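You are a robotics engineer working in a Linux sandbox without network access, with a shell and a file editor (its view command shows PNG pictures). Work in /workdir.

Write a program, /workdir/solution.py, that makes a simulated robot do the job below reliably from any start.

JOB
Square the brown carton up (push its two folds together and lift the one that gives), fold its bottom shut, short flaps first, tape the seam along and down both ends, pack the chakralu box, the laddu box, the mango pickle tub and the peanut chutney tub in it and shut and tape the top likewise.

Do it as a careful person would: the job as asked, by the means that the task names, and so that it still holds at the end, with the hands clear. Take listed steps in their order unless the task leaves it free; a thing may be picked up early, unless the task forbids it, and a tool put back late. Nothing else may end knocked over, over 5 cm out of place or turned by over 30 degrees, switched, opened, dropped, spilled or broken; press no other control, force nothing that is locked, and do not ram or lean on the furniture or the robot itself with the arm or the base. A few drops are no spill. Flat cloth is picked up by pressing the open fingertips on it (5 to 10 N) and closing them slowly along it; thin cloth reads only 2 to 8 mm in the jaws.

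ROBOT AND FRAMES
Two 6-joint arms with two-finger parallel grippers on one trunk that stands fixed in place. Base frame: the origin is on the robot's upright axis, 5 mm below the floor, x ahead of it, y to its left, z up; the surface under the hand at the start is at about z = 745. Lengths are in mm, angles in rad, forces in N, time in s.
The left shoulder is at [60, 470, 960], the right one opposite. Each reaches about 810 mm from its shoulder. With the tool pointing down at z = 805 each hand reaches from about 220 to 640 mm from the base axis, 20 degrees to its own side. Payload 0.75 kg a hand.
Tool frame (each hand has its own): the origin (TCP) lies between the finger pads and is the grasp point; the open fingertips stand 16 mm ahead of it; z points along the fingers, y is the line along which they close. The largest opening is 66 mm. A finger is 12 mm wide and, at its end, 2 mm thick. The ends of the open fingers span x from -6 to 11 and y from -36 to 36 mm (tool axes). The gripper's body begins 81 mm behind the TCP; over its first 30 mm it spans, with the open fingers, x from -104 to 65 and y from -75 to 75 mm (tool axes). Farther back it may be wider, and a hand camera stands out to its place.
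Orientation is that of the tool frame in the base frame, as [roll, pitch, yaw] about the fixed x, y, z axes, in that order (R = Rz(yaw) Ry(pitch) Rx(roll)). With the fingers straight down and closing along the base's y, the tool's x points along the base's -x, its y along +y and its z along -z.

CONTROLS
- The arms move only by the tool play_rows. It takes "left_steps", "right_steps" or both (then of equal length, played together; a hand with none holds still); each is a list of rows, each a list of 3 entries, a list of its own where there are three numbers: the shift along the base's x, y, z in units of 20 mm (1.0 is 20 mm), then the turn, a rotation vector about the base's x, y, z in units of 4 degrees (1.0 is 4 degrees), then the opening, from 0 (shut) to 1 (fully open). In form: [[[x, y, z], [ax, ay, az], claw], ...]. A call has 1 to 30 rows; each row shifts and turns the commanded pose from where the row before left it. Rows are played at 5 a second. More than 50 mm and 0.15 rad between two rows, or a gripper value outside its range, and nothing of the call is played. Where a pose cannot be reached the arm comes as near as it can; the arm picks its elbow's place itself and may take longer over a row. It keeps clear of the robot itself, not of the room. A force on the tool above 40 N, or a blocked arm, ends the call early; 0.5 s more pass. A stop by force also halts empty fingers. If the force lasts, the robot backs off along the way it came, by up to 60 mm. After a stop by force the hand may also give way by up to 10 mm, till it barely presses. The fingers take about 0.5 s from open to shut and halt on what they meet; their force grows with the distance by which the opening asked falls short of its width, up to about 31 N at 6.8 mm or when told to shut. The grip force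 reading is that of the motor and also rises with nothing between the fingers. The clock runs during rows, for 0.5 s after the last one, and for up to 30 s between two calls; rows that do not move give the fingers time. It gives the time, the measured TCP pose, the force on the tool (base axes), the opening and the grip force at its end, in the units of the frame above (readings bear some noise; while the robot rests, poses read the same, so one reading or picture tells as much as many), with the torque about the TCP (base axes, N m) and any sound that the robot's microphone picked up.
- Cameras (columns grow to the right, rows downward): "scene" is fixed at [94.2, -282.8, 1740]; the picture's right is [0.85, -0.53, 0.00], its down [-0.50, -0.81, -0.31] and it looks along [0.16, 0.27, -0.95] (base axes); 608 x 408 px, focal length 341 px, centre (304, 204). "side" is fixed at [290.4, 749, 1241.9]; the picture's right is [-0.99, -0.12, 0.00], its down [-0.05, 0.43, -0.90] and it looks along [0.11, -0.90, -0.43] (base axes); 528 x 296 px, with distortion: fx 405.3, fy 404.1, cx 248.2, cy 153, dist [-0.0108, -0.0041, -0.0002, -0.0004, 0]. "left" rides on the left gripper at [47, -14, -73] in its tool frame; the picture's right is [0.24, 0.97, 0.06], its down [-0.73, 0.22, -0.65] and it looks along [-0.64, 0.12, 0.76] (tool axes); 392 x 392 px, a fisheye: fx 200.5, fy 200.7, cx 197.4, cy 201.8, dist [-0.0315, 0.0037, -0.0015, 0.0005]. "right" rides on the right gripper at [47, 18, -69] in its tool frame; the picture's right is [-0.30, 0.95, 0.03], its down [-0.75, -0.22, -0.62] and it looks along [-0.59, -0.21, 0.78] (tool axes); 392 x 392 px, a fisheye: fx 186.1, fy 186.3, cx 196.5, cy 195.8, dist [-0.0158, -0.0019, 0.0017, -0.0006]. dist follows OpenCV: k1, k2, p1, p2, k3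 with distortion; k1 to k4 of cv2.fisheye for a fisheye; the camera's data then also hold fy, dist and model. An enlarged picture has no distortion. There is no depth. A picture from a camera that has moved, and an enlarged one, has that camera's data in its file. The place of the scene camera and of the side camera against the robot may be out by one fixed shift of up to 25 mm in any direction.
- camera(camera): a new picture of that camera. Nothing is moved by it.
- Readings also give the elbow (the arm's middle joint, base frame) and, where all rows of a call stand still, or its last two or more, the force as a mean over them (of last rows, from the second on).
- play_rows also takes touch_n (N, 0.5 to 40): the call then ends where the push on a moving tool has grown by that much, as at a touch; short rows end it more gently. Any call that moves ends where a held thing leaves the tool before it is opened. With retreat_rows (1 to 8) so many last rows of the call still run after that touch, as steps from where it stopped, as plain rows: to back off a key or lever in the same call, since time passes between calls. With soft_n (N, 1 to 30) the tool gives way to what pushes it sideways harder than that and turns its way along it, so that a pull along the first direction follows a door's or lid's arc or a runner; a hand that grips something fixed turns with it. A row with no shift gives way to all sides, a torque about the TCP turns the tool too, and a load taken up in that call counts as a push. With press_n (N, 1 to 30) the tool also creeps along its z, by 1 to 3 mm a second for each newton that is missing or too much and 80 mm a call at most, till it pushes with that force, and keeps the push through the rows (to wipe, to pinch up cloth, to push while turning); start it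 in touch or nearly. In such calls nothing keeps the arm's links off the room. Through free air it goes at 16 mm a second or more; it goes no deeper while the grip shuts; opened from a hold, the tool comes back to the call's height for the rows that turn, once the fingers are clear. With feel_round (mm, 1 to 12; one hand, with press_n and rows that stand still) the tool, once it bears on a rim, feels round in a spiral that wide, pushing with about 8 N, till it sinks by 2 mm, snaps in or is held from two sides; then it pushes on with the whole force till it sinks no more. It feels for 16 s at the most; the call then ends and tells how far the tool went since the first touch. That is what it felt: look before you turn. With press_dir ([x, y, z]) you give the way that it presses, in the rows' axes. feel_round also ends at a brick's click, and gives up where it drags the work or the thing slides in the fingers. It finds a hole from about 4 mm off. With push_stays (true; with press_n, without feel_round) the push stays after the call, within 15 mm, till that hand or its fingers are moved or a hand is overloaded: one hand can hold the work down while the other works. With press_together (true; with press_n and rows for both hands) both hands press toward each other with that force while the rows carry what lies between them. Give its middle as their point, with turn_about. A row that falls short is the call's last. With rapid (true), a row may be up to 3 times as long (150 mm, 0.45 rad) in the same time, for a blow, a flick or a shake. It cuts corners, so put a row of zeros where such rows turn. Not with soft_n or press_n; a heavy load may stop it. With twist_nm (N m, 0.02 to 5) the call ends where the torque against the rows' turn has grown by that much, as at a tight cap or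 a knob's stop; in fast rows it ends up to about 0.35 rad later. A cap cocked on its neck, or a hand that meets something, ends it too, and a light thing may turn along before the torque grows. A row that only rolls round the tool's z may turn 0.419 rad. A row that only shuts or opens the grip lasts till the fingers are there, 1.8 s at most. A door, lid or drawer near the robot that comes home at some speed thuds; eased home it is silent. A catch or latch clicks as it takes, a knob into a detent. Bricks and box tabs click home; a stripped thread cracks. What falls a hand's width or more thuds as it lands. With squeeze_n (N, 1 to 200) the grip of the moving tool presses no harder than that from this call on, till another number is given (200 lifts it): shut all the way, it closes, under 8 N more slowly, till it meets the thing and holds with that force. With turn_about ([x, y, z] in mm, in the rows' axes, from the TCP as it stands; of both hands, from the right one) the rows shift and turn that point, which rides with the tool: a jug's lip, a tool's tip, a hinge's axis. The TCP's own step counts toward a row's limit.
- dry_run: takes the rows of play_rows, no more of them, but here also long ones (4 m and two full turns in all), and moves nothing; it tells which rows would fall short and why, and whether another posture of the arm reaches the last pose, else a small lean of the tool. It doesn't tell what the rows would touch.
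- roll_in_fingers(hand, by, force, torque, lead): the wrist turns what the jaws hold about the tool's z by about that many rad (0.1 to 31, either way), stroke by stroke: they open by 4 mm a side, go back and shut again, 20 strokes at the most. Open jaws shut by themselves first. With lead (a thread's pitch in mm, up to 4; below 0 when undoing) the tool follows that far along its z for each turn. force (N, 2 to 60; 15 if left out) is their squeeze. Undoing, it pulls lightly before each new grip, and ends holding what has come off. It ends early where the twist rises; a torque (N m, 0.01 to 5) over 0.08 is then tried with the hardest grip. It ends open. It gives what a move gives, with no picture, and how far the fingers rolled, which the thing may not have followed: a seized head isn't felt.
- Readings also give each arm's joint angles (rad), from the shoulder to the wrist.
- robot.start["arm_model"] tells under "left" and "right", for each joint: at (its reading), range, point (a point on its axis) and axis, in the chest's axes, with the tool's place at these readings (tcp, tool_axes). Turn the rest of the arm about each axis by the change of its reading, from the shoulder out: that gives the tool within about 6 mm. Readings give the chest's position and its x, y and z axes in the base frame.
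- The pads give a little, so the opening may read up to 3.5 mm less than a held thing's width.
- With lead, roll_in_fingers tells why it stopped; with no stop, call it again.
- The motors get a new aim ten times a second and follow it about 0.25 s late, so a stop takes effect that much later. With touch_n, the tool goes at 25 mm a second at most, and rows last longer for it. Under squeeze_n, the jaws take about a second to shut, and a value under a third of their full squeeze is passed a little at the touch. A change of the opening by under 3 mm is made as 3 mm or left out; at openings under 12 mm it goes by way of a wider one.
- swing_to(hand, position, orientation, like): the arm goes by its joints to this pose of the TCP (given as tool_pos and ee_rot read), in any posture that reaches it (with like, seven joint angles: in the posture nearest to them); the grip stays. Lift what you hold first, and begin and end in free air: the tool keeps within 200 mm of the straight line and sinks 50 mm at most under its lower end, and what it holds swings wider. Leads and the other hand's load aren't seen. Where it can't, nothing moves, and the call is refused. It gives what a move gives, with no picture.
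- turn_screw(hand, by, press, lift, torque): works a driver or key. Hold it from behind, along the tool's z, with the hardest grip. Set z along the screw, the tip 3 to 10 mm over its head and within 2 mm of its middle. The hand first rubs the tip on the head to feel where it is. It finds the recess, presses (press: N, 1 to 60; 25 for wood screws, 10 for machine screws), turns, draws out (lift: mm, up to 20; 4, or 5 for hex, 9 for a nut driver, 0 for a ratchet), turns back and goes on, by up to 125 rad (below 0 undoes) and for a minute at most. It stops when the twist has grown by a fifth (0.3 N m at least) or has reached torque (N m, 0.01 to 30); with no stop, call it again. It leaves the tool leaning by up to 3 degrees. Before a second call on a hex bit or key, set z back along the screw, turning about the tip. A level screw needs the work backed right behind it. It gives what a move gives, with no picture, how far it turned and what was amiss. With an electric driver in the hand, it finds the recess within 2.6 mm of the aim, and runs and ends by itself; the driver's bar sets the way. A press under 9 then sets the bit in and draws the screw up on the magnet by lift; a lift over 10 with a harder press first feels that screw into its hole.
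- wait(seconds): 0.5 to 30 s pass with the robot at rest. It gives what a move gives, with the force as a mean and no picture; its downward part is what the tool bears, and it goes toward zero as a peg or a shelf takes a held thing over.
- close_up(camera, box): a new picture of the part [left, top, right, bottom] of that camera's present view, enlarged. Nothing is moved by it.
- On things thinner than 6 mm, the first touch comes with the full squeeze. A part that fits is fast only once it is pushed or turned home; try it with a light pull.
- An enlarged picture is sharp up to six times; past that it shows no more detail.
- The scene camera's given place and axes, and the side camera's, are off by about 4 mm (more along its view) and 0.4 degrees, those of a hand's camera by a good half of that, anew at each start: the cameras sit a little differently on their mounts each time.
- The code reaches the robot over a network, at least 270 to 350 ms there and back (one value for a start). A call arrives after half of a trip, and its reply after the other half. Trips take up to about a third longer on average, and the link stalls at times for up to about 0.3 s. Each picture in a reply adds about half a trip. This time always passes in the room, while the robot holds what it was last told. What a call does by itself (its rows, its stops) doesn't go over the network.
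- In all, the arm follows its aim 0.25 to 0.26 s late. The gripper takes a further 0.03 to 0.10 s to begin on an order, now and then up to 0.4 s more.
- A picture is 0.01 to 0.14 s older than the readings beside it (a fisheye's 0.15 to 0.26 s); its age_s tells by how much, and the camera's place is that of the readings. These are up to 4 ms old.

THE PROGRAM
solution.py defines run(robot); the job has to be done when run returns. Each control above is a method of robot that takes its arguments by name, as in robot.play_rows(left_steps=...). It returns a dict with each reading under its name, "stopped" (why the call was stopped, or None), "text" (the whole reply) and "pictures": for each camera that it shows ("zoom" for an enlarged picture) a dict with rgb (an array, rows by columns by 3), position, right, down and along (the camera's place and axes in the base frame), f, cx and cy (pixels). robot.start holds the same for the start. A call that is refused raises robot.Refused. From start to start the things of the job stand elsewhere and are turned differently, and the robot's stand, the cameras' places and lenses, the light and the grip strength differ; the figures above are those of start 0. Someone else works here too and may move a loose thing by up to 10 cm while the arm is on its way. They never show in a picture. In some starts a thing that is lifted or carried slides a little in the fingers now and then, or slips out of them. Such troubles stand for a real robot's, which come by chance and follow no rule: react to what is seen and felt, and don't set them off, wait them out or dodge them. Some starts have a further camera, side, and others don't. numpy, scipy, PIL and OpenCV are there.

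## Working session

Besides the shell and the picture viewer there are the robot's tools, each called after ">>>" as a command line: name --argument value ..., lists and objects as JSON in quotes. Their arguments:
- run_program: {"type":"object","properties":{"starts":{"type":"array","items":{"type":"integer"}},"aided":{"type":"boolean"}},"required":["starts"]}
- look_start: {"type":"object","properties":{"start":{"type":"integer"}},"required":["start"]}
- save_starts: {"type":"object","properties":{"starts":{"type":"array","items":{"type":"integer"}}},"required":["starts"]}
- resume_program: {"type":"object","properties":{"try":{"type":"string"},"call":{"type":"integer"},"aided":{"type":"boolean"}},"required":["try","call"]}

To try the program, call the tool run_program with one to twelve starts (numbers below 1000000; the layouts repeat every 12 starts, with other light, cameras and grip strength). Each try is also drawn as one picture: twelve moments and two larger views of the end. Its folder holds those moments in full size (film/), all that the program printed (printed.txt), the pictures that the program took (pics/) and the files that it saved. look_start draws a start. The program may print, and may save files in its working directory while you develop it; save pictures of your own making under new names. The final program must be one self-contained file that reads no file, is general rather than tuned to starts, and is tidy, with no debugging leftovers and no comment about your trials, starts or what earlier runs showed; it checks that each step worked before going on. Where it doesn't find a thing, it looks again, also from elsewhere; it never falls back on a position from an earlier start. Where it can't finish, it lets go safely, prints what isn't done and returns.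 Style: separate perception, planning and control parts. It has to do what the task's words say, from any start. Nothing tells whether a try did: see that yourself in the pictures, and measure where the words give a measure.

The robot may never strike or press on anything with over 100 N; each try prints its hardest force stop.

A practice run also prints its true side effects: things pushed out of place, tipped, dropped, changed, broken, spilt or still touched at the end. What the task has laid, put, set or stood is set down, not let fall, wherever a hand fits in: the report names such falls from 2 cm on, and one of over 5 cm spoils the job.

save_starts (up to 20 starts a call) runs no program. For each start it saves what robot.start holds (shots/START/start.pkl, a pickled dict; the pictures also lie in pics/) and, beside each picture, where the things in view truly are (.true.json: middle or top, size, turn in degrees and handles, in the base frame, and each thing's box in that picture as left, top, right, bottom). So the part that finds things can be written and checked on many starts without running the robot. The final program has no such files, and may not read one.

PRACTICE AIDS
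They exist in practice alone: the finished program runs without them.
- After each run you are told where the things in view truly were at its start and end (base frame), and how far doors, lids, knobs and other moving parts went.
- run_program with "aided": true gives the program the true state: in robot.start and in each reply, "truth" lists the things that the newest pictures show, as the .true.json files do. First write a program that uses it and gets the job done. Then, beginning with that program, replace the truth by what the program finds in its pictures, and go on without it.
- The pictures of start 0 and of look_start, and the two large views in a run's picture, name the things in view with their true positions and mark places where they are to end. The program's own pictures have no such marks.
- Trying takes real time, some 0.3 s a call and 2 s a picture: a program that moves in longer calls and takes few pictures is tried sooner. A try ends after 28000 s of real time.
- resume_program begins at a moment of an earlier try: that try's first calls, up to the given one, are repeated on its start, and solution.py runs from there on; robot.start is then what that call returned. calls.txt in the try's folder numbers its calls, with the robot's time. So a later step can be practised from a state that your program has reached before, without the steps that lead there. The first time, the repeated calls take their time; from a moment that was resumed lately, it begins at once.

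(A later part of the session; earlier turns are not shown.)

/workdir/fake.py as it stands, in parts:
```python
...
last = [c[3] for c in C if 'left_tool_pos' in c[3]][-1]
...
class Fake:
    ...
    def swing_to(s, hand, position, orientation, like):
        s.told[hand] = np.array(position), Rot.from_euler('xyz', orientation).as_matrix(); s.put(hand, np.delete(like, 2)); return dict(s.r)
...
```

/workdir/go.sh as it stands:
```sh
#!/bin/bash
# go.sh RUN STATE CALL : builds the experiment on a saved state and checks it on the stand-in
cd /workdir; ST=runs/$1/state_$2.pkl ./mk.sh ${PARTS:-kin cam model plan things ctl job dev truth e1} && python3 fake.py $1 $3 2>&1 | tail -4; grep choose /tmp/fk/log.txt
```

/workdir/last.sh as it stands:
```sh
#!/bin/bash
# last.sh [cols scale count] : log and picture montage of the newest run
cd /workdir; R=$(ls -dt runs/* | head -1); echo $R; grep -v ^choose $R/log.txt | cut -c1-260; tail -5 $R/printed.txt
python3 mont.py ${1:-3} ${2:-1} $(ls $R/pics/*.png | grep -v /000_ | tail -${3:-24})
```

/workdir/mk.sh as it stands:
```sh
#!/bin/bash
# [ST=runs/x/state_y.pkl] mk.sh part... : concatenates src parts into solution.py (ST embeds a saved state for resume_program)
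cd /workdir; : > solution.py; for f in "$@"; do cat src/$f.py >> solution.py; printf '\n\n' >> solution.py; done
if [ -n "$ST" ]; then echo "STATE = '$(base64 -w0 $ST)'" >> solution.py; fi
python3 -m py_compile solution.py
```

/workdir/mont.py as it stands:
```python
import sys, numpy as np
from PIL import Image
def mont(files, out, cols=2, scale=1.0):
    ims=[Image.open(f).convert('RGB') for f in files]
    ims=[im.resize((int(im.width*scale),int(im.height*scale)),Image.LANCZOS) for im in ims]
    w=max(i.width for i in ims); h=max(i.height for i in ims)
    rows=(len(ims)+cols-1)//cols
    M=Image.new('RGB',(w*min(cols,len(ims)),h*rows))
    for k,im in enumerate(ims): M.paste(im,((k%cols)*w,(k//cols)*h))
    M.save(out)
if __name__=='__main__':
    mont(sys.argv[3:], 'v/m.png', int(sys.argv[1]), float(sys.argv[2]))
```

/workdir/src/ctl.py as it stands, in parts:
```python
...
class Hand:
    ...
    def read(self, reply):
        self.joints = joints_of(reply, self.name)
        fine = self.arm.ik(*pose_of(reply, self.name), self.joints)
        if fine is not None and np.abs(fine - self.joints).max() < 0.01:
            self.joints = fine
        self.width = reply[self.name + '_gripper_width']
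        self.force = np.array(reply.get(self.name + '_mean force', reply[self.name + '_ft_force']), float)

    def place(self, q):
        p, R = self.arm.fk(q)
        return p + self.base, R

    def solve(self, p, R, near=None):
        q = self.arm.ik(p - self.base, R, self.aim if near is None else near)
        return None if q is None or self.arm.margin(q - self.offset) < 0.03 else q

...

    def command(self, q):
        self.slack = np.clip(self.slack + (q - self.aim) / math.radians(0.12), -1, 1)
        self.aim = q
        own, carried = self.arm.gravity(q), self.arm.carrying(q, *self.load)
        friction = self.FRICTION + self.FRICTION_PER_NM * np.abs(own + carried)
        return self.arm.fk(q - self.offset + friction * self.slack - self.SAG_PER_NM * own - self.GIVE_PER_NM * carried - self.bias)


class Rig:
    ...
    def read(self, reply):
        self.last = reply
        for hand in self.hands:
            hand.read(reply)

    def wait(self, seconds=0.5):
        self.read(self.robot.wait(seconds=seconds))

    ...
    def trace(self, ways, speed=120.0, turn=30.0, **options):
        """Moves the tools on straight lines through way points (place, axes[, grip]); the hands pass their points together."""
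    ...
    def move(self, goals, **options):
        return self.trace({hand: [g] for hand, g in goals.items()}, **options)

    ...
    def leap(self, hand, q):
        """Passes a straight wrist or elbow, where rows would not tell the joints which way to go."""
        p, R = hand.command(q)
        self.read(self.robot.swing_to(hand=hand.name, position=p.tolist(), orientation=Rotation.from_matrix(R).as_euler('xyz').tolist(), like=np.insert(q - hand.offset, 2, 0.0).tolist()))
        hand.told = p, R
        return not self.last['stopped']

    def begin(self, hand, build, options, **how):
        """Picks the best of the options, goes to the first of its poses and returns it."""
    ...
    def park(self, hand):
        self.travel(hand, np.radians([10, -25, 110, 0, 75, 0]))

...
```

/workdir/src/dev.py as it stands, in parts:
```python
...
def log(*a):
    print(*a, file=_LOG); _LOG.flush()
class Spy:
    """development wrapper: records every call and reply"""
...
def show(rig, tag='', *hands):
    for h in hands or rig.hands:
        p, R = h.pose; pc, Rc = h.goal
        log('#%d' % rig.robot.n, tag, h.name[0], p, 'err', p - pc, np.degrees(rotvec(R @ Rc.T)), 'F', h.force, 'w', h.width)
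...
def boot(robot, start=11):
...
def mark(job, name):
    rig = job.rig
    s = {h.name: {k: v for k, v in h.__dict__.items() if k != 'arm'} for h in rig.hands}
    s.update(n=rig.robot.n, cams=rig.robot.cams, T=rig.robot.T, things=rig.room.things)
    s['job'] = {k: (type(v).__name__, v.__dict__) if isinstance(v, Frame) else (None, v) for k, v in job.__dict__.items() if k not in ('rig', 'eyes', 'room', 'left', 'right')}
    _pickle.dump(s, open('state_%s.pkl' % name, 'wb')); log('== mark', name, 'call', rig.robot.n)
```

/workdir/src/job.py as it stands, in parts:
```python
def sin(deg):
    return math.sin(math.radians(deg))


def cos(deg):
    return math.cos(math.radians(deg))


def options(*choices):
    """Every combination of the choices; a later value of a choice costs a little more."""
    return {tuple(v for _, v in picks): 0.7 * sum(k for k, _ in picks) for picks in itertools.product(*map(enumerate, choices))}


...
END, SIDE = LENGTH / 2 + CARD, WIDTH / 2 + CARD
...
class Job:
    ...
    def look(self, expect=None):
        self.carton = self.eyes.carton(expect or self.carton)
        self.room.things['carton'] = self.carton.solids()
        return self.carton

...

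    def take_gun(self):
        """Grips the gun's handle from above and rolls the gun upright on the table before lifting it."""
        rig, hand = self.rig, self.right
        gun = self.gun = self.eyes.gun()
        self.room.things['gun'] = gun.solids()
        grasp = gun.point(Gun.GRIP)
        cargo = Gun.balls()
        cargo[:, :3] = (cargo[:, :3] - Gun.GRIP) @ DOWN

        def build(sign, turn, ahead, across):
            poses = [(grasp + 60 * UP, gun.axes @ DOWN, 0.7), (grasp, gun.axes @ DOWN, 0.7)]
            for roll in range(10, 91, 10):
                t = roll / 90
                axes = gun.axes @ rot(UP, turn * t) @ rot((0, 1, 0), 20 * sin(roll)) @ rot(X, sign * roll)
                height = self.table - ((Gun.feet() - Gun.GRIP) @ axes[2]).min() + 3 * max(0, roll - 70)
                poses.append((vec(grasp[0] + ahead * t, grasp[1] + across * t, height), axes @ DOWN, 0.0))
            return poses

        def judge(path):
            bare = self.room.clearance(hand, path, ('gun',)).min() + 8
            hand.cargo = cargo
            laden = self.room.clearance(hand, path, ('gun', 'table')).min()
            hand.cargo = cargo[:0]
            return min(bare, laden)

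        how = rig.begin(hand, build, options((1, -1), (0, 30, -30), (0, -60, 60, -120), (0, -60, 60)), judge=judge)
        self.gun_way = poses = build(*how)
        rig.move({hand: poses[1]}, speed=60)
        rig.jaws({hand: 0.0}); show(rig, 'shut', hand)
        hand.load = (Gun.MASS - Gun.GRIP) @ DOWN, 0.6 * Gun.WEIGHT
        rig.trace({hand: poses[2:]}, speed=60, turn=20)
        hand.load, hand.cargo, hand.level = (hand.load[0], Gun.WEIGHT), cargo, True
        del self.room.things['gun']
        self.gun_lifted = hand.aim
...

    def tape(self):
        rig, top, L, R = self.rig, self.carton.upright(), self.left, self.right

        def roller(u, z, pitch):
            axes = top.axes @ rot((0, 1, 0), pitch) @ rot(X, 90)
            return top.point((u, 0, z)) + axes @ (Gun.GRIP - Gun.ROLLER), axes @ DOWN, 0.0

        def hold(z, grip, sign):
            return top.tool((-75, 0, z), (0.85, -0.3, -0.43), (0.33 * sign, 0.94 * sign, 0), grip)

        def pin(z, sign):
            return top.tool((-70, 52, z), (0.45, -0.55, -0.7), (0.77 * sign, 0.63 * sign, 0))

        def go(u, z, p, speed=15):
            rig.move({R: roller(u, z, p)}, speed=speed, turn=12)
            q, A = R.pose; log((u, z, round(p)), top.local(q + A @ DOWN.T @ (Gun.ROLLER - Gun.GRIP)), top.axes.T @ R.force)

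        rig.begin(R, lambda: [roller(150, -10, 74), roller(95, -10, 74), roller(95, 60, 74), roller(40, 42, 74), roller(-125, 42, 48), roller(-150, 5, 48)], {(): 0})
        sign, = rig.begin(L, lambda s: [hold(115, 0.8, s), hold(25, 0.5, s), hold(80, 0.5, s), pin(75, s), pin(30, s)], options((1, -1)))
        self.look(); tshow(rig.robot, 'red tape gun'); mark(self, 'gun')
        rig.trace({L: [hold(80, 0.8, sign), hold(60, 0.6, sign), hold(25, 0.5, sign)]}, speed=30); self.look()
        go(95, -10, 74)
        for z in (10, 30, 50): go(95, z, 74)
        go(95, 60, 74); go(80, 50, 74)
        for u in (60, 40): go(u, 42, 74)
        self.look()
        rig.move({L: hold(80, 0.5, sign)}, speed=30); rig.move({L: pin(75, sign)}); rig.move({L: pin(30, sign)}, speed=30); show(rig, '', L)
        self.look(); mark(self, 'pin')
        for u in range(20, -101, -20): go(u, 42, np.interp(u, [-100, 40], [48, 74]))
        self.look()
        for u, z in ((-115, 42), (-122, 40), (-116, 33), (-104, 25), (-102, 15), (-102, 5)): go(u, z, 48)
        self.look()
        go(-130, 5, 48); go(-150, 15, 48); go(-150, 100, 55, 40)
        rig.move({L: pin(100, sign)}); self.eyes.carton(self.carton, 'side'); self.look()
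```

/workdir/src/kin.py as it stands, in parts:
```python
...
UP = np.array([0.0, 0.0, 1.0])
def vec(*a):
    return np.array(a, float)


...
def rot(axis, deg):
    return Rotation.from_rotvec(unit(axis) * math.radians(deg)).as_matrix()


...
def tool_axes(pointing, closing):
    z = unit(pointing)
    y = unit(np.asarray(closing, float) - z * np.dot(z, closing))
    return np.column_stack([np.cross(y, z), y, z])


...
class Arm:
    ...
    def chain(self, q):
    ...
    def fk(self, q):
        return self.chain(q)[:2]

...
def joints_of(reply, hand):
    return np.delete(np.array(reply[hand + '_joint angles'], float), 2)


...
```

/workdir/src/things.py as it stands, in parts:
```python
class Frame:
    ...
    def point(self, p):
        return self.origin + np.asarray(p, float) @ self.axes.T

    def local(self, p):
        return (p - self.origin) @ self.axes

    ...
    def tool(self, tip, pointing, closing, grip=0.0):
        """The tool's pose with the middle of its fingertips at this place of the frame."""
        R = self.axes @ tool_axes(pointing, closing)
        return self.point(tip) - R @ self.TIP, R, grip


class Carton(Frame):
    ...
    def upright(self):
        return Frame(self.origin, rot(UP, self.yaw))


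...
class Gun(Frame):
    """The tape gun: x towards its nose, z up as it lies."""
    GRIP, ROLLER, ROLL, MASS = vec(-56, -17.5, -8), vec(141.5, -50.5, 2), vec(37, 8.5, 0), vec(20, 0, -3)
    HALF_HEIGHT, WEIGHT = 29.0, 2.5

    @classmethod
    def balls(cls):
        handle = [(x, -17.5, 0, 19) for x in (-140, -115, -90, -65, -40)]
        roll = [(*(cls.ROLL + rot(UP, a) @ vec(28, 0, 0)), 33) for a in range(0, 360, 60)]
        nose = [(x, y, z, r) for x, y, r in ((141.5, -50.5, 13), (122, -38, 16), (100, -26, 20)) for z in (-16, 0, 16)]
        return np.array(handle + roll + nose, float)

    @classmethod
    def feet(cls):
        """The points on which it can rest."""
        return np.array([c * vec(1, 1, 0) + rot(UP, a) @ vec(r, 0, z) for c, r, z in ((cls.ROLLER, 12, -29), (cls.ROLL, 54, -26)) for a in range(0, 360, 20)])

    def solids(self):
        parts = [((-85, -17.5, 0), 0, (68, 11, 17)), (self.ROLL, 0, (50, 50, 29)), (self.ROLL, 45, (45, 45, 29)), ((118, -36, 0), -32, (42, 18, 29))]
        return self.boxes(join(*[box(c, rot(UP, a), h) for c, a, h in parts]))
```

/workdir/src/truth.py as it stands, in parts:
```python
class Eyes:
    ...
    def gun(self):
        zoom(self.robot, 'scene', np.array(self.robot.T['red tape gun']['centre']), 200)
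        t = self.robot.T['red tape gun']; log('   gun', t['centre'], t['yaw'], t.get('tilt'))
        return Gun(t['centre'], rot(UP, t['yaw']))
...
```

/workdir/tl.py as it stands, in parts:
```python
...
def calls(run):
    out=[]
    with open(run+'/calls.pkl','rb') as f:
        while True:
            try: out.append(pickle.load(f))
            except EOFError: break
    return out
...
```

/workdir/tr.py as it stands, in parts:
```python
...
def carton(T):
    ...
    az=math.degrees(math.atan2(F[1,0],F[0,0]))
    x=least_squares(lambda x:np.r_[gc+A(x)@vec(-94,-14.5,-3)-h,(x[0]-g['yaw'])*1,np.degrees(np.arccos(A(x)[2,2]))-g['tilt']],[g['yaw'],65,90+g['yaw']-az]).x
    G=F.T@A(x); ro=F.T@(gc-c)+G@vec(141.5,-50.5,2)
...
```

```bash
cd /workdir && sed -i 's/vec(-94,-14.5,-3)/vec(-93.7,-17.7,0)/' tr.py && python3 tr.py runs/054_start11 | sed -n '3,16p'; python3 tr.py runs/037_start11; python3 - <<'E'
from tl import *
for n,name,kw,r in calls('runs/054_start11'):
    if 99<=n<=104 and 'left_tool_pos' in r: print(n,r['t'],r['left_tool_pos'],r['left_ft_force'],r['left_gripper_width'],r['right_tool_pos'],r['right_ft_force'],r['right_moment'])
for n,name,kw,r in calls('runs/037_start11'):
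    if n<=137 and 'left_tool_pos' in r: print(n,r['t'],r['left_tool_pos'],r['left_ft_force'],r['left_gripper_width'],r['right_tool_pos'],r['right_ft_force'],r['right_moment'])
E
cat runs/037_start11/log.txt | cut -c1-200 | head -30
```

```text
96 [411.3 -57.2 868.2] az -58.6 [53. 87. 52. 87.] roller [150.2  10.9  -8.2] axis yaw 1.9 tilt -2.2 pitch 74.2 
97 [411.3 -57.2 868.2] az -58.6 [53. 87. 52. 87.] roller [150.2  10.9  -8.2] axis yaw 1.9 tilt -2.2 pitch 74.2 
98 [411.3 -57.2 868.2] az -58.6 [53. 87. 52. 87.] roller [150.2  10.8  -8.4] axis yaw 1.9 tilt -2.2 pitch 74.2 
100 [413.3 -57.7 868.1] az -59.0 [90. 90. 90. 90.] roller [148.7  10.3  -8.1] axis yaw 2.3 tilt -2.2 pitch 74.2 
102 [417.5 -44.3 868.2] az -52.9 [90. 90. 90. 90.] roller [127.4  13.2  -5.9] axis yaw -7.0 tilt -9.5 pitch 69.5 
103 [417.7 -43.4 868.1] az -52.7 [90. 90. 90. 90.] roller [125.4  11.2  12.1] axis yaw -5.4 tilt -8.9 pitch 69.2 
104 [417.7 -43.4 868.1] az -52.7 [90. 90. 90. 90.] roller [125.6  11.8  31.1] axis yaw -6.3 tilt -9.1 pitch 69.2 
105 [417.7 -43.4 868.1] az -52.7 [90. 90. 90. 90.] roller [124.   13.9  56.5] axis yaw -6.3 tilt -9.9 pitch 69.3 
106 [417.7 -43.4 868.1] az -52.7 [90. 90. 90. 90.] roller [115.1  14.5  64.6] axis yaw -6.3 tilt -10.0 pitch 70.7 
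107 [417.7 -43.4 868.1] az -52.7 [90. 90. 90. 90.] roller [98.  20.1 66.3] axis yaw -6.7 tilt -11.4 pitch 71.4 
108 [417.7 -43.4 868.1] az -52.7 [90. 90. 90. 90.] roller [82.4 23.4 66.5] axis yaw -5.2 tilt -11.9 pitch 70.3 
109 [417.7 -43.4 868.1] az -52.7 [90. 90. 90. 90.] roller [62.  26.4 66.5] axis yaw -5.2 tilt -11.9 pitch 70.3 
111 [417.8 -43.3 868.1] az -52.7 [64. 90. 90. 90.] roller [63.4 26.7 66.3] axis yaw -4.2 tilt -11.7 pitch 70.0 
112 [417.  -43.6 868.2] az -53.3 [53. 90. 90. 90.] roller [61.6 31.2 67.1] axis yaw -5.5 tilt -13.2 pitch 70.3 
0 [441.5 -58.8 868.1] az -66.0 [90. 90. 90. 90.] roller [149.2   8.6   5.8] axis yaw 0.2 tilt -2.5 pitch 85.5 
132 [441.5 -58.8 868.1] az -66.0 [90. 90. 90. 90.] roller [149.2   8.6   5.8] axis yaw 0.2 tilt -2.5 pitch 85.5 
133 [441.5 -58.8 868.1] az -66.0 [90. 90. 90. 90.] roller [133.    1.2  14.7] axis yaw 2.3 tilt -2.1 pitch 85.5 
134 [441.5 -58.8 868.1] az -66.0 [90. 90. 90. 90.] roller [126.4   5.   17. ] axis yaw -0.4 tilt -2.8 pitch 84.1 
135 [441.5 -58.8 868.1] az -66.0 [90. 90. 90. 90.] roller [127.1   5.8  15.7] axis yaw 0.7 tilt -2.9 pitch 81.9 
136 [441.5 -58.6 868.1] az -66.0 [90. 90. 90. 90.] roller [126.7   6.   15.5] axis yaw 0.5 tilt -2.7 pitch 79.7 rip
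137 [441.5 -58.6 868.1] az -66.0 [90. 90. 90. 90.] roller [126.1   7.2  15.9] axis yaw -2.1 tilt -3.3 pitch 78.0 
139 [441.5 -58.6 868.1] az -66.0 [90. 90. 90. 90.] roller [127.5   6.5  21.5] axis yaw 0.8 tilt -2.7 pitch 77.0 
140 [441.5 -58.5 868.1] az -65.9 [90. 90. 90. 90.] roller [126.9   7.7  31.5] axis yaw -1.0 tilt -3.0 pitch 77.3 
141 [441.5 -58.5 868.4] az -65.9 [90. 90. 90. 90.] roller [127.6   7.2  41.1] axis yaw 0.4 tilt -3.0 pitch 77.1 rip
143 [441.5 -58.5 868.1] az -65.9 [90. 90. 90. 90.] roller [125.1   7.3  36.7] axis yaw -0.7 tilt -3.2 pitch 77.9 
144 [441.5 -58.5 868.1] az -65.9 [90. 90. 90. 90.] roller [125.    7.3  26.7] axis yaw -0.7 tilt -3.2 pitch 77.9 
145 [441.5 -58.5 868.1] az -65.9 [90. 90. 90. 90.] roller [125.8   6.   16.6] axis yaw 1.1 tilt -3.0 pitch 77.6 
146 [441.5 -58.5 868.1] az -65.9 [90. 90. 90. 90.] roller [126.9   7.1   5.5] axis yaw 0.1 tilt -3.3 pitch 77.1 
148 [441.5 -58.5 868.1] az -65.9 [90. 90. 90. 90.] roller [141.7   3.8   3.1] axis yaw 3.1 tilt -2.9 pitch 85.0 snap
100 320.3 [372.7, 10.0, 937.1] [0.2, -1.4, 19.0] 32.9 [488.5, -156.9, 1056.6] [0.9, 0.2, 2.3] [0.01, 0.36, 0.0]
102 325.5 [372.6, 9.9, 937.2] [0.7, -1.3, 18.2] 32.9 [466.0, -116.6, 1056.9] [-2.9, -11.9, -1.9] [-0.53, -0.07, -0.07]
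103 327.8 [372.6, 9.8, 937.1] [1.4, -0.9, 19.5] 32.9 [465.2, -113.9, 1074.6] [2.5, -2.1, -13.1] [-0.29, -0.58, -0.1]
104 330.0 [372.6, 9.9, 937.1] [0.3, -1.4, 18.8] 32.9 [464.9, -113.1, 1094.1] [3.8, -1.2, -14.0] [-0.26, -0.55, -0.12]
0 334.9 [414.6, 19.3, 936.9] [2.9, -2.8, 12.8] 33.3 [520.1, -202.3, 1072.3] [2.1, -0.1, 2.0] [-0.02, 0.37, 0.02]
132 337.3 [415.8, 15.5, 936.5] [2.0, -1.0, 21.2] 33.3 [520.1, -202.3, 1072.3] [1.1, 0.7, 1.4] [-0.02, 0.36, 0.05]
133 339.6 [415.6, 15.3, 936.4] [3.6, -2.5, 20.9] 33.3 [508.9, -189.1, 1080.4] [1.8, -0.9, -11.5] [-0.05, 0.34, 0.14]
134 341.4 [415.6, 15.3, 936.4] [2.7, -1.5, 21.6] 33.3 [504.7, -178.7, 1083.5] [-7.1, -9.0, -2.9] [-0.34, 0.2, 0.12]
135 343.1 [415.6, 15.3, 936.4] [3.7, -2.4, 21.2] 33.3 [502.2, -172.1, 1083.3] [-6.6, -10.7, -1.5] [-0.59, 0.1, 0.11]
136 344.8 [415.6, 15.3, 936.4] [4.1, -2.3, 21.2] 33.3 [499.5, -164.1, 1083.1] [-5.8, -11.7, -1.3] [-0.79, 0.04, 0.09]
137 346.2 [415.6, 15.3, 936.4] [2.2, -3.5, 21.4] 33.3 [496.6, -157.3, 1083.3] [-5.6, -12.5, -2.1] [-0.78, 0.02, 0.09]
    carton [441.5 -58.8 868.1] az -66.0 up [0.0, -0.0, 1.0] skew 87.8 [[90, 90, 90, 90], [1, 0, 2, 0]] n 10 res 0.6
(135, 15, 85) [133.6  -4.9  18.1] [  1.6   1.3 -11.5]
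(120, 15, 85) [125.7  -2.8  20.7] [  5.3 -10.1  -2.9]
(110, 15, 85) [121.9  -2.1  20.3] [  7.1 -10.4  -1.5]
#136 play_rows heard: rip
(100, 15, 85) [116.   -1.4  19.9] [  8.3 -10.1  -1.3]
(92, 15, 85) [109.1  -1.3  20. ] [  9.1 -10.2  -2.1]
    carton [441.5 -58.6 868.1] az -66.0 up [0.0, -0.0, 1.0] skew 87.8 [[90, 90, 90, 90], [1, 0, 2, 0]] n 10 res 0.6
(92, 25, 85) [107.5  -1.8  26.3] [  3.9   1.7 -14.4]
(92, 35, 85) [107.4  -1.3  36.5] [  5.4   2.2 -13.2]
#141 play_rows heard: rip
(92, 45, 85) [107.6  -1.6  46.1] [  3.4   1.2 -12. ]
    carton [441.5 -58.5 868.4] az -65.9 up [0.0, -0.0, 1.0] skew 87.8 [[90, 90, 90, 90], [1, 0, 2, 0]] n 10 res 0.5
(92, 35, 85) [107.3  -0.5  41.3] [2.6 0.  2.8]
(92, 25, 85) [107.2  -0.5  31.4] [4.1 2.  3.3]
(92, 15, 85) [107.3  -0.5  21.3] [3.8 1.6 3.2]
(92, 5, 85) [107.3  -0.8  10.6] [3.8 1.2 1.9]
    carton [441.5 -58.5 868.1] az -65.9 up [0.0, -0.0, 1.0] skew 87.8 [[90, 90, 90, 90], [1, 0, 2, 0]] n 10 res 0.7
#148 play_rows heard: snap
(140, 5, 85) [139.3  -3.    9.2] [-3.5 12.7 -8.9]
```

```bash
cd /workdir
python3 - <<'E'
s=open('src/ctl.py').read()
s=s.replace('''    def command(self, q):''','''    def against(self, q, point, force):
        """Joint angles to aim at, so that the arm stands at q while this force acts on it at the point."""
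        _, _, points, axes = self.arm.chain(q)
        return q - self.GIVE_PER_NM * (np.cross(point - self.base - points, force / 1000) * axes).sum(1)

    def command(self, q):''')
open('src/ctl.py','w').write(s)
s=open('src/things.py').read()
s=s.replace('''    HALF_HEIGHT, WEIGHT''','''    HELD = tool_axes((0, 0, -1), (0, -1, 0))
    HALF_HEIGHT, WEIGHT''')
open('src/things.py','w').write(s)
s=open('src/job.py').read()
a=s.index('    def take_gun'); b=s.index('    def tape')
t=s[a:b].replace('DOWN','Gun.HELD')
t=t.replace('def build(sign, turn, ahead, across):','def build(sign, skew, turn, ahead, across):').replace("poses = [(grasp + 60 * UP, gun.axes @ Gun.HELD, 0.7), (grasp, gun.axes @ Gun.HELD, 0.7)]","poses = [(grasp + z * UP, gun.axes @ rot(UP, skew) @ Gun.HELD, 0.7) for z in (60, 0)]").replace('rot(UP, turn * t)','rot(UP, skew + turn * t)').replace('options((1, -1), (0, 30, -30)','options((1, -1), (0, 14, -14), (0, 30, -30)')
s=s[:a]+t+'''    def tape(self):
        rig, top, L, R = self.rig, self.carton.upright(), self.left, self.right
        held = rot((0, 1, 0), -2.2) @ Gun.HELD
        track = [(155, 8, 130, 0, 0), (END + 12, 8, 130, 0, 0), (END + 12, 8, 130, 0, 5), (END + 12, 26, 130, 0, 5)]
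        track += [(109 + 16.5 * cos(a), 48 + 16.5 * sin(a), 130 - a / 5, a, 5) for a in (0, 30, 60, 90)]
        track += [(u, 64.3, np.interp(u, [-109, 109], [50, 112]), 90, np.interp(abs(u), [40, 109], [7, 5])) for u in np.linspace(87, -87, 9)]
        track += [(-109 + 16.5 * cos(a), 48 + 16.5 * sin(a), 68 - a / 5, a, 5) for a in (90, 120, 150, 180)]
        track += [(-END - 12, 26, 32, 180, 5), (-END - 12, 8, 32, 180, 5), (-END - 12, 8, 36, 180, 0), (-150, 15, 48, 0, 0), (-150, 100, 65, 0, 0)]

        def build():
            poses, q = [], vec(0.5, 0, 2, 0, -0.8, 0)
            for u, z, pitch, slope, press in track:
                roller, force = top.point((u, -2, z)), top.axes @ vec(cos(slope), 0, sin(slope)) * press
                axes = top.axes @ rot((0, 1, 0), pitch) @ rot(X, 90)
                p, A = roller + axes @ (Gun.GRIP - Gun.ROLLER), axes @ held
                q = R.solve(p, A @ rot(UP, -3e-3 * np.cross(roller - p, force) @ A[:, 2]), q)
                poses.append((*R.place(R.against(q, roller, force)), 0.0))
            return poses

        def hold(z, grip, sign):
            return top.tool((-75, 0, z), (0.85, -0.3, -0.43), (0.33 * sign, 0.94 * sign, 0), grip)

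        def pin(z, sign):
            return top.tool((-30, 28, z), (0.35, -0.65, -0.67), (0.88 * sign, 0.47 * sign, 0))

        def go(a, b):
            for k in range(a, b):
                rig.move({R: poses[k]}, speed=20, turn=12)
                q, A = R.pose; log(rig.robot.n, np.round(track[k]), top.local(q + A @ held.T @ (Gun.ROLLER - Gun.GRIP)), top.axes.T @ R.force, 'M %.2f' % (rig.last['right_moment'] @ A[:, 2]), R.width)

        poses = build()
        rig.begin(R, build, {(): 0})
        sign, = rig.begin(L, lambda s: [hold(115, 0.8, s), hold(50, 0.5, s), hold(80, 0.5, s), pin(75, s), pin(50, s)], options((1, -1)))
        self.look(); mark(self, 'gun')
        rig.trace({L: [hold(80, 0.8, sign), hold(60, 0.6, sign), hold(8, 0.5, sign)]}, speed=30); show(rig, '', L)
        go(1, 11)
        self.look()
        away = hold(90, 0.0, sign)
        rig.move({L: hold(90, 0.5, sign)}, speed=30); rig.move({L: (away[0] + 110 * top.axes[:, 1], pin(0, sign)[1], 0.0)})
        self.look(); mark(self, 'half')
        go(11, 18)
        rig.move({L: pin(75, sign)}); rig.move({L: pin(8, sign)}, speed=30); show(rig, '', L)
        self.look(); mark(self, 'pin')
        go(18, len(track))
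        rig.move({L: pin(100, sign)}); self.eyes.carton(self.carton, 'side'); self.look()
'''
open('src/job.py','w').write(s)
E
cat > src/e1.py <<'E'
def run(robot):
    robot, rig, job = boot(robot)
    rig.park(job.left)
    job.take_gun(); mark(job, 'armed')
    job.tape(); mark(job, 'taped')
E
./go.sh 053_start11 tent 85
```

```text
1.5 s
fake ok
choose right (-1, -14, 30, 0, 0) gap 14 ease 0.28 [   4.   17.  115.    0.   48. -159.] [  34.   37.  110.  -72.  102. -141.]
choose right () gap 28 ease 0.33 [  8.  17. 119. -34. -49.  63.] [  81.   29.   65.   89.  -50. -111.]
choose left (-1,) gap 14 ease 0.20 [ 44.  15. 108.  95.  30.  69.] [38. 50. 49. 49. 78. 88.]
```

>>> resume_program --try "053_start11" --call 85 --aided true

```text
start 11: the program crashed; ended at 308 s after 10 calls; force stops 0; side effects: none; picture: runs/055_start11/film.png
truly, at the start (base frame, mm): brown carton middle [446.0, 51.0, 744.0], turned -79.0 degrees; chakralu box middle [569.0, 262.0, 762.0], turned -157.0 degrees; brown carton inside top [402.0, 43.0, 820.0], turned -79.0 degrees; laddu box middle [435.0, 315.0, 760.0], turned -155.0 degrees; mango pickle tub middle [531.0, -264.0, 761.0], turned -56.0 degrees; peanut chutney tub middle [350.0, -313.0, 761.0], turned -83.0 degrees; brown carton back bottom flap middle [386.0, -113.0, 753.0], turned to 0.0 degrees (shut 90.0, open 0.0); brown carton back wall middle [474.0, -96.0, 753.0], turned to 178.0 degrees (shut 90.0, open 0.0); brown carton left bottom flap middle [356.0, 70.0, 750.0], turned to 0.0 degrees (shut 90.0, open 0.0); brown carton front bottom flap middle [359.0, 35.0, 744.0], turned to 0.0 degrees (shut 90.0, open 0.0); brown carton left wall middle [440.0, 85.0, 750.0], turned to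 2.0 degrees (shut 90.0, open 0.0); brown carton back top flap middle [561.0, -80.0, 753.0], turned to 0.0 degrees (shut 90.0, open 0.0); brown carton left top flap middle [523.0, 101.0, 750.0], turned to 0.0 degrees (shut 90.0, open 0.0); brown carton front top flap middle [533.0, 67.0, 744.0], turned to 0.0 degrees (shut 90.0, open 0.0); red tape gun middle [482.0, -432.0, 771.0], turned -3.0 degrees
truly, at the end (base frame, mm): brown carton middle [342.0, -93.0, 868.0], turned -59.0 degrees; chakralu box middle [569.0, 262.0, 762.0], turned -157.0 degrees; brown carton inside top [408.0, -54.0, 913.0], turned -59.0 degrees; laddu box middle [435.0, 315.0, 760.0], turned -155.0 degrees; mango pickle tub middle [461.0, -188.0, 761.0], turned -56.0 degrees; peanut chutney tub middle [350.0, -313.0, 761.0], turned -83.0 degrees; red tape gun middle [723.0, -389.0, 791.0], turned 145.0 degrees; brown carton right wall middle [466.0, -150.0, 868.0], turned to 89.9 degrees (shut 90.0, open 0.0); brown carton right bottom flap middle [446.0, -117.0, 917.0], turned to 87.1 degrees (shut 90.0, open 0.0); brown carton right top flap middle [465.0, -150.0, 783.0], turned to 0.7 degrees (shut 90.0, open 0.0); brown carton back bottom flap middle [449.0, -30.0, 943.0], turned to 51.9 degrees (shut 90.0, open 0.0); brown carton front bottom flap middle [368.0, -78.0, 942.0], turned to 52.4 degrees (shut 90.0, open 0.0); brown carton back wall middle [475.0, -15.0, 868.0], turned to 90.1 degrees (shut 90.0, open 0.0); brown carton left wall middle [351.0, 42.0, 868.0], turned to 89.9 degrees (shut 90.0, open 0.0)
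truly, parts that move: brown carton back bottom flap turns from 90 (shut) to 0 (open) degrees: 0 at the start, 0 to 52.4 on the way, 51.9 at the end; brown carton back wall turns from 90 (shut) to 0 (open) degrees: 178 at the start, 90 to 178 on the way, 90.1 at the end; brown carton left bottom flap turns from 90 (shut) to 0 (open) degrees: 0 at the start, 0 to 90 on the way, 87.2 at the end; brown carton front bottom flap turns from 90 (shut) to 0 (open) degrees: 0 at the start, -0.2 to 90.3 on the way, 52.4 at the end; brown carton left wall turns from 90 (shut) to 0 (open) degrees: 2 at the start, 2 to 90 on the way, 89.9 at the end; brown carton back top flap turns from 90 (shut) to 0 (open) degrees: 0 at the start, -1.2 to 4.5 on the way, 1.9 at the end; brown carton left top flap turns from 90 (shut) to 0 (open) degrees: 0 at the start, 0 to 0 on the way, 0 at the end; brown carton front top flap turns from 90 (shut) to 0 (open) degrees: 0 at the start, 0 to 1 on the way, 1 at the end
Traceback (most recent call last):
  File "solution.py", line 1023, in run
    job.tape(); mark(job, 'taped')
    ~~~~~~~~^^
  File "solution.py", line 881, in tape
    rig.begin(R, build, {(): 0})
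    ~~~~~~~~~^^^^^^^^^^^^^^^^^^^
  File "solution.py", line 629, in begin
    self.travel(hand, path[0])
    ~~~~~~~~~~~^^^^^^^^^^^^^^^
  File "solution.py", line 613, in travel
    raise Failed('the %s arm was stopped on its way' % hand.name)
<run_path>.Failed: the right arm was stopped on its way
```

```bash
cd /workdir && ./last.sh 3 1 6; python3 tr.py
```

```text
runs/055_start11
   gun [482.0, -432.0, 771.0] -3.0 0
#91 shut r [ 424.8 -446.8  764.7] err [-0.4 -0.2  1.7] [-0.2 -0.2  0.4] F [-2.5  0.1  3.5] w 21.8
== mark armed call 92
#95 swing_to heard: thud | stopped (right hand): the held thing left the tool; the commanded pose is now the measured one
    self.travel(hand, path[0])
    ~~~~~~~~~~~^^^^^^^^^^^^^^^
  File "solution.py", line 613, in travel
    raise Failed('the %s arm was stopped on its way' % hand.name)
<run_path>.Failed: the right arm was stopped on its way
89 [411.3 -57.2 868.1] az -58.7 [53. 87. 52.  0.] roller [478.3 -45.8 -95.3] axis yaw 0.0 tilt 57.3 pitch -0.0 
90 [411.3 -57.2 867.9] az -58.7 [53. 87.  0.  0.] roller [478.2 -45.7 -95.5] axis yaw 0.0 tilt 57.3 pitch -0.1 
91 [411.3 -57.2 867.9] az -58.7 [53. 87.  0.  0.] roller [506.6 -83.8 -95.6] axis yaw 0.0 tilt 57.3 pitch -0.1 
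92 [411.2 -57.2 868.1] az -58.7 [53. 87. 52.  0.] roller [ 376.   -80.9 -126.9] axis yaw 52.8 tilt -0.9 pitch 67.7 
93 [411.5 -57.3 868. ] az -58.6 [0. 0. 0. 0.] roller [ 527.1 -191.3  402. ] axis yaw -55.1 tilt 15.6 pitch -73.7 
94 [411.5 -57.1 868. ] az -58.5 [0. 0. 0. 0.] roller [ 553.9 -158.9  139.1] axis yaw -39.3 tilt 12.0 pitch 53.9 
```

View /workdir/v/m.png

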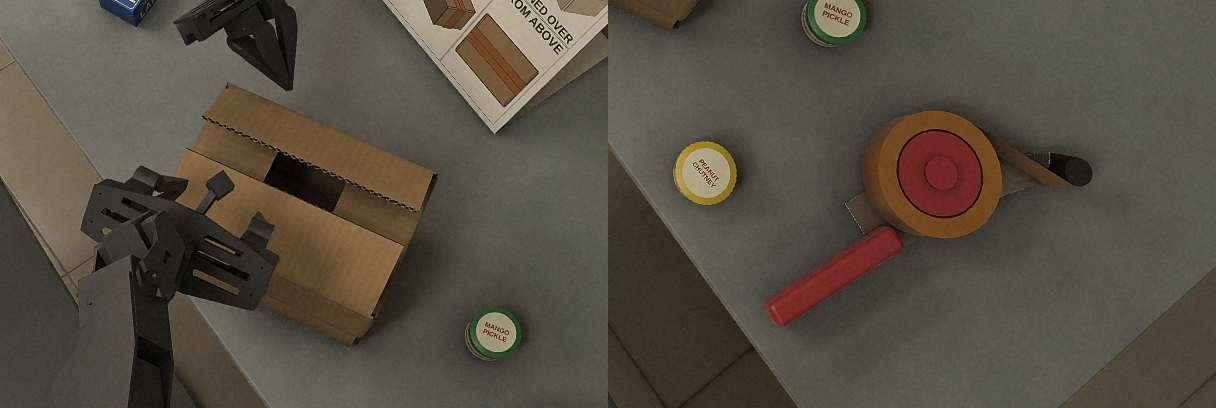

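View /workdir/runs/055_start11/film.png

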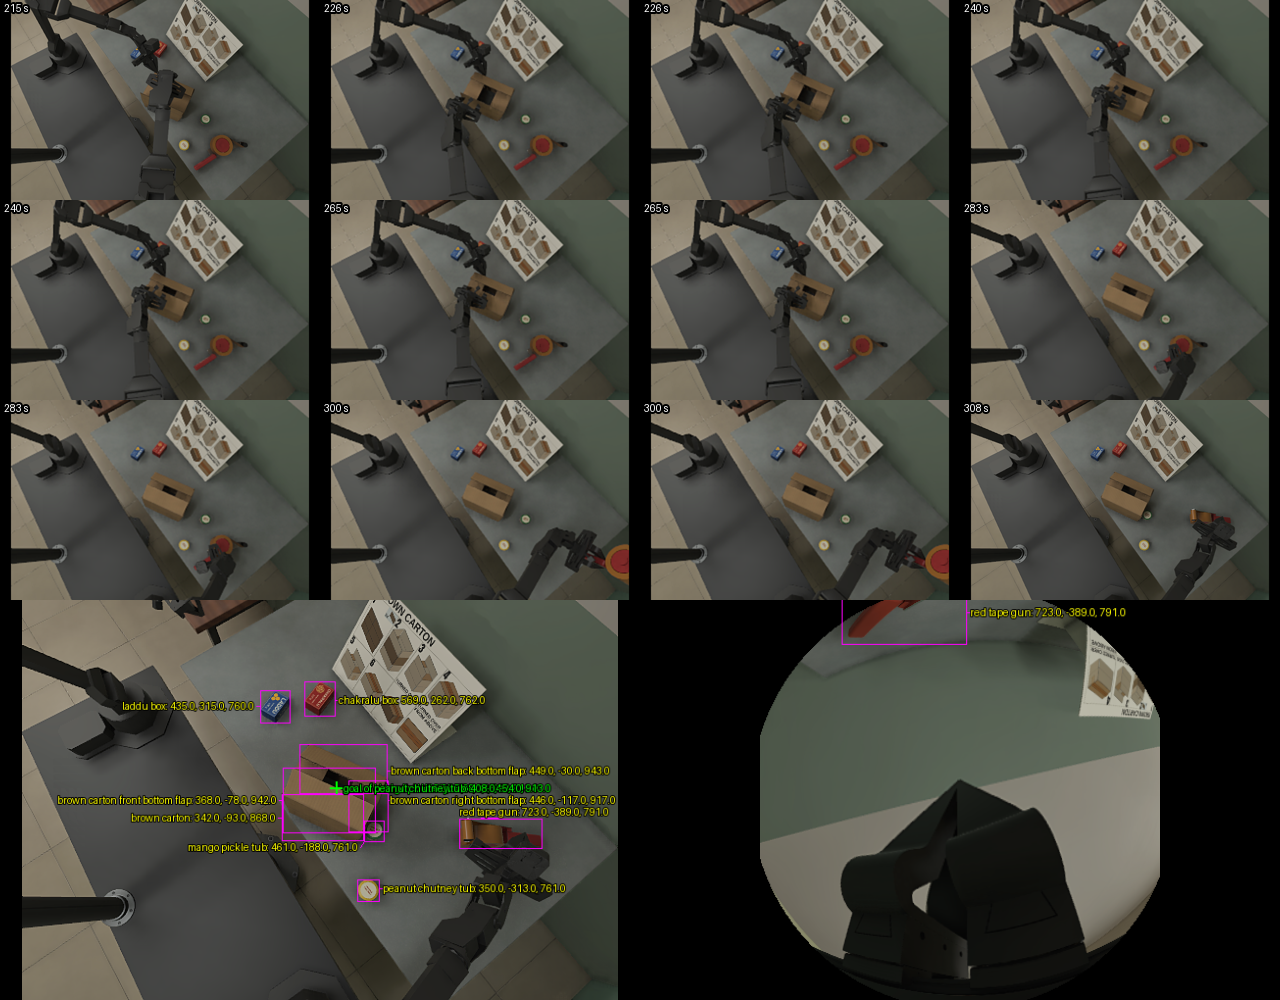

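```bash
cd /workdir && python3 - <<'E'
from tl import *
A=Arm('right'); off=np.radians([.1,-.6,0,.7,-.9,1.4])
for n,name,kw,r in calls('runs/055_start11'):
    T={t['name']:t for t in r.get('truth') or []}
    g=T.get('red tape gun')
    if 'right_tool_pos' in r:
        q=joints_of(r,'right'); p,R=A.fk(q+off); G=R@tool_axes((0,0,-1),(0,-1,0)).T; p=p+[-1.6,-2.5,-2.7]
        print(n,name,r['t'],np.degrees(q).round(),p,R[:,2].round(2).tolist(),r['right_gripper_width'],g and ((np.array(g['centre'])-p)@G,(np.array(g['handles'][0])-p)@G), T.get('mango pickle tub',{}).get('centre'))
        if name=='swing_to': print(kw, np.degrees(kw['like']), r['text'])
E
```

```text
0 start 270.3 [  65.   10.   97.  -30.   46. -132.] [327.9 -48.4 998.1] [0.52, 0.31, -0.8] 65.9 None [534.0, -264.0, 761.0]
86 play_rows 275.0 [  65.   10.   97.  -30.   46. -132.] [327.9 -48.4 998.1] [0.52, 0.31, -0.8] 65.9 None [534.0, -264.0, 761.0]
88 play_rows 278.3 [  65.   10.   97.  -29.   47. -132.] [326.2 -49.2 996.7] [0.51, 0.31, -0.8] 45.9 None [534.0, -264.0, 761.0]
89 play_rows 283.4 [   4.   18.  115.   -1.   48. -160.] [ 427.  -446.   825.5] [0.01, -0.0, -1.0] 45.9 (array([ 48. ,  29.3, -55. ]), array([-39.2, -10.7, -54. ])) [534.0, -264.0, 761.0]
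90 play_rows 285.3 [   4.   26.  117.   -1.   38. -160.] [ 425.4 -447.3  764.9] [0.0, -0.0, -1.0] 45.9 (array([49.6, 31.3,  5.8]), array([-37.3,  -9.1,   6.3])) [534.0, -264.0, 761.0]
91 play_rows 287.0 [   4.   26.  117.   -1.   38. -161.] [ 425.2 -446.6  763.8] [0.0, -0.0, -1.0] 21.8 (array([53.4, 16.4,  7. ]), array([-40.2,  -1.9,   7.4])) [534.0, -264.0, 761.0]
92 play_rows 293.2 [  34.   37.  110.  -72.  103. -143.] [ 425.8 -446.3  912.4] [0.22, -0.97, -0.0] 21.8 (array([55.2, 20.4,  5.4]), array([-38.1,   1.9,  10.6])) [534.0, -264.0, 761.0]
93 play_rows 299.6 [ 15.  17.  92. -82.  75. -65.] [ 562.4 -530.  1089.3] [0.46, -0.86, -0.22] 21.8 (array([56. , 16.3,  4.4]), array([-37.7,  -1.7,   9.5])) [534.0, -264.0, 761.0]
94 play_rows 306.0 [  3.   7.  92. -70.  18.  20.] [ 637.6 -492.6 1155.8] [0.94, -0.22, -0.24] 21.8 (array([59.7, 15.4,  8.3]), array([-33.9,  -1.3,  10.2])) [534.0, -264.0, 761.0]
95 swing_to 308.1 [  5.  11. 104. -55. -12.  40.] [ 628.3 -381.  1062.8] [0.92, 0.27, -0.28] 0.0 (array([ 238.5,  -12.4, -154.4]), array([ 248.8,   60.7, -214.6])) [461.0, -188.0, 761.0]
{'hand': 'right', 'position': [630.4028002724148, -379.94478000966603, 1059.8577626674175], 'orientation': [-2.5625863948241885, 1.2180522787852102, -2.2516203503777654], 'like': [0.09355012021563522, 0.2107229177412459, 0.0, 1.819689532069938, -0.9400209367212075, -0.2151995813078135, 0.6723680092650781]} [  5.4  12.1   0.  104.3 -53.9 -12.3  38.5] t: 308.1
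left_tool_pos: [345.9, 423.3, 1098.2]
left_ee_rot: [-3.133, 0.337, 3.047]
left_ft_force: [2.9, 0.4, 3.6]
left_moment: [-0.03, 0.23, -0.04]
left_gripper_width: 0.0
left_grasp_force: 24.7
left_joint angles: [0.175, -0.443, 0.0, 1.913, -0.019, 1.337, 0.08]
left_elbow: [-14.1, 482.9, 1257.0]
right_tool_pos: [630.8, -382.2, 1057.0]
right_ee_rot: [-2.575, 1.209, -2.265]
right_ft_force: [-2.7, 0.3, -1.3]
right_moment: [0.11, -0.04, 0.05]
right_gripper_width: 0.0
right_grasp_force: 25.3
right_joint angles: [0.093, 0.195, 0.0, 1.808, -0.963, -0.215, 0.695]
right_elbow: [175.9, -459.0, 1243.0]
chest position: [0.0, 0.2, 960.0]
chest axes: [[1.0, 0.0, 0.0], [0.0, 1.0, 0.0], [0.0, 0.0, 1.0]]
heard: thud
stopped (right hand): the held thing left the tool; the commanded pose is now the measured one
```

```bash
cd /workdir && cat > src/e1.py <<'E'
def run(robot):
    robot = Spy(robot); rig = Rig(robot); R = rig.right; R.grip = 0
    q0 = R.aim.copy(); q1 = np.radians([5.4, 12.1, 104.3, -53.9, -12.3, 38.5])
    for k in range(3):
        for t in (0.25, 0.5, 0.75, 1) if k == 0 else (0, 1):
            ok = rig.leap(R, q0 + (q1 - q0) * t)
            g = robot.T['red tape gun']; p, A = R.pose
            log(rig.last['t'], t, R.width, np.degrees(R.joints), (g['centre'] - p) @ A, (g['handles'][0] - p) @ A)
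            if not ok: return
E
./mk.sh kin cam model plan things ctl job dev truth e1
```

```text
(no output)
```

>>> resume_program --try "055_start11" --call 94 --aided true

```text
start 11: the program ran to its end; ended at 318 s after 8 calls; force stops 0; side effects: parcel gun is still touched; picture: runs/056_start11/film.png
truly, at the start (base frame, mm): brown carton middle [446.0, 51.0, 744.0], turned -79.0 degrees; chakralu box middle [569.0, 262.0, 762.0], turned -157.0 degrees; brown carton inside top [402.0, 43.0, 820.0], turned -79.0 degrees; laddu box middle [435.0, 315.0, 760.0], turned -155.0 degrees; mango pickle tub middle [531.0, -264.0, 761.0], turned -56.0 degrees; peanut chutney tub middle [350.0, -313.0, 761.0], turned -83.0 degrees; brown carton back bottom flap middle [386.0, -113.0, 753.0], turned to 0.0 degrees (shut 90.0, open 0.0); brown carton back wall middle [474.0, -96.0, 753.0], turned to 178.0 degrees (shut 90.0, open 0.0); brown carton left bottom flap middle [356.0, 70.0, 750.0], turned to 0.0 degrees (shut 90.0, open 0.0); brown carton front bottom flap middle [359.0, 35.0, 744.0], turned to 0.0 degrees (shut 90.0, open 0.0); brown carton left wall middle [440.0, 85.0, 750.0], turned to 2.0 degrees (shut 90.0, open 0.0); brown carton back top flap middle [561.0, -80.0, 753.0], turned to 0.0 degrees (shut 90.0, open 0.0); brown carton left top flap middle [523.0, 101.0, 750.0], turned to 0.0 degrees (shut 90.0, open 0.0); brown carton front top flap middle [533.0, 67.0, 744.0], turned to 0.0 degrees (shut 90.0, open 0.0); red tape gun middle [482.0, -432.0, 771.0], turned -3.0 degrees
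truly, at the end (base frame, mm): brown carton middle [346.0, -97.0, 868.0], turned -59.0 degrees; chakralu box middle [569.0, 262.0, 762.0], turned -157.0 degrees; brown carton inside top [411.0, -57.0, 913.0], turned -59.0 degrees; laddu box middle [435.0, 315.0, 760.0], turned -155.0 degrees; mango pickle tub middle [534.0, -264.0, 761.0], turned -56.0 degrees; peanut chutney tub middle [350.0, -313.0, 761.0], turned -83.0 degrees; red tape gun middle [615.0, -410.0, 988.0], turned -132.0 degrees; brown carton right wall middle [470.0, -153.0, 868.0], turned to 90.0 degrees (shut 90.0, open 0.0); brown carton right bottom flap middle [449.0, -120.0, 917.0], turned to 87.3 degrees (shut 90.0, open 0.0); brown carton back bottom flap middle [451.0, -33.0, 943.0], turned to 51.9 degrees (shut 90.0, open 0.0); brown carton front bottom flap middle [372.0, -81.0, 942.0], turned to 52.9 degrees (shut 90.0, open 0.0); brown carton back wall middle [477.0, -17.0, 868.0], turned to 90.0 degrees (shut 90.0, open 0.0); brown carton left wall middle [353.0, 38.0, 868.0], turned to 90.0 degrees (shut 90.0, open 0.0)
truly, parts that move: brown carton back bottom flap turns from 90 (shut) to 0 (open) degrees: 0 at the start, 0 to 51.9 on the way, 51.9 at the end; brown carton back wall turns from 90 (shut) to 0 (open) degrees: 178 at the start, 90 to 178 on the way, 90 at the end; brown carton left bottom flap turns from 90 (shut) to 0 (open) degrees: 0 at the start, 0 to 87.2 on the way, 87.2 at the end; brown carton front bottom flap turns from 90 (shut) to 0 (open) degrees: 0 at the start, 0 to 52.9 on the way, 52.9 at the end; brown carton left wall turns from 90 (shut) to 0 (open) degrees: 2 at the start, 2 to 90 on the way, 90 at the end; brown carton back top flap turns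 from 90 (shut) to 0 (open) degrees: 0 at the start, 0 to 1.9 on the way, 1.9 at the end; brown carton left top flap turns from 90 (shut) to 0 (open) degrees: 0 at the start, 0 to 0 on the way, 0 at the end; brown carton front top flap turns from 90 (shut) to 0 (open) degrees: 0 at the start, 0 to 1 on the way, 1 at the end
```

```bash
cd /workdir && cat $(ls -dt runs/* | head -1)/log.txt
```

```text
307.1 0.25 21.8 [  4.    8.9  94.7 -64.4  11.1  24.8] [ 57.7 -15.1  -6.6] [-36.2  -0.9 -14. ]
308.4 0.5 21.8 [  4.5  10.3  97.8 -57.3   3.3  25.4] [ 56.5 -16.3  -6.7] [-36.7  -1.9 -14.5]
309.6 0.75 21.8 [  5.   11.6 101.  -59.5  -4.4  36.4] [ 57.  -14.7  -7.1] [-37.2  -1.2 -14.5]
310.8 1 21.8 [  5.5  12.7 104.3 -54.3 -12.   39.5] [ 56.5 -14.7  -7.4] [-37.5  -1.  -14.7]
312.5 0 21.8 [  3.2   8.   91.9 -68.3  18.2  19.9] [ 57.8 -15.4  -5.3] [-35.   -2.2 -14.5]
314.2 1 21.8 [  5.4  12.7 104.2 -56.2 -12.2  41.4] [ 56.8 -14.5  -5.2] [-37.   -0.8 -15.8]
315.9 0 21.8 [  3.2   8.   91.9 -68.7  18.2  20. ] [ 58.  -15.9  -4.5] [-35.2  -2.5 -14.8]
317.6 1 21.8 [  5.6  12.6 104.4 -53.8 -12.   39.2] [ 56.8 -14.9  -5.8] [-37.2  -1.4 -15.4]
```

```bash
cd /workdir && cat > src/e1.py <<'E'
def run(robot):
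    robot = Spy(robot); rig = Rig(robot); R = rig.right; R.grip = 0
    rig.wait(3)
    r = robot.swing_to(**{'hand': 'right', 'position': [630.4028002724148, -379.94478000966603, 1059.8577626674175], 'orientation': [-2.5625863948241885, 1.2180522787852102, -2.2516203503777654], 'like': [0.09355012021563522, 0.2107229177412459, 0.0, 1.819689532069938, -0.9400209367212075, -0.2151995813078135, 0.6723680092650781]})
    log(r['t'], r['right_gripper_width'])
    rig.wait(3)
E
./mk.sh kin cam model plan things ctl job dev truth e1; cat runs/055_start11/calls.txt | tail -5 | cut -c1-300; ls runs/055_start11 runs/055_start11/film
```

```text
91 287.0 s play_rows
92 293.2 s play_rows
93 299.6 s play_rows
94 306.0 s play_rows
95 308.1 s swing_to
runs/055_start11:
calls.pkl
calls.txt
film
film.png
log.txt
pics
printed.txt
solution.py
state_armed.pkl

runs/055_start11/film:
00_215s.png
01_226s.png
02_226s.png
03_240s.png
04_240s.png
05_265s.png
06_265s.png
07_283s.png
08_283s.png
09_300s.png
10_300s.png
11_308s.png
```

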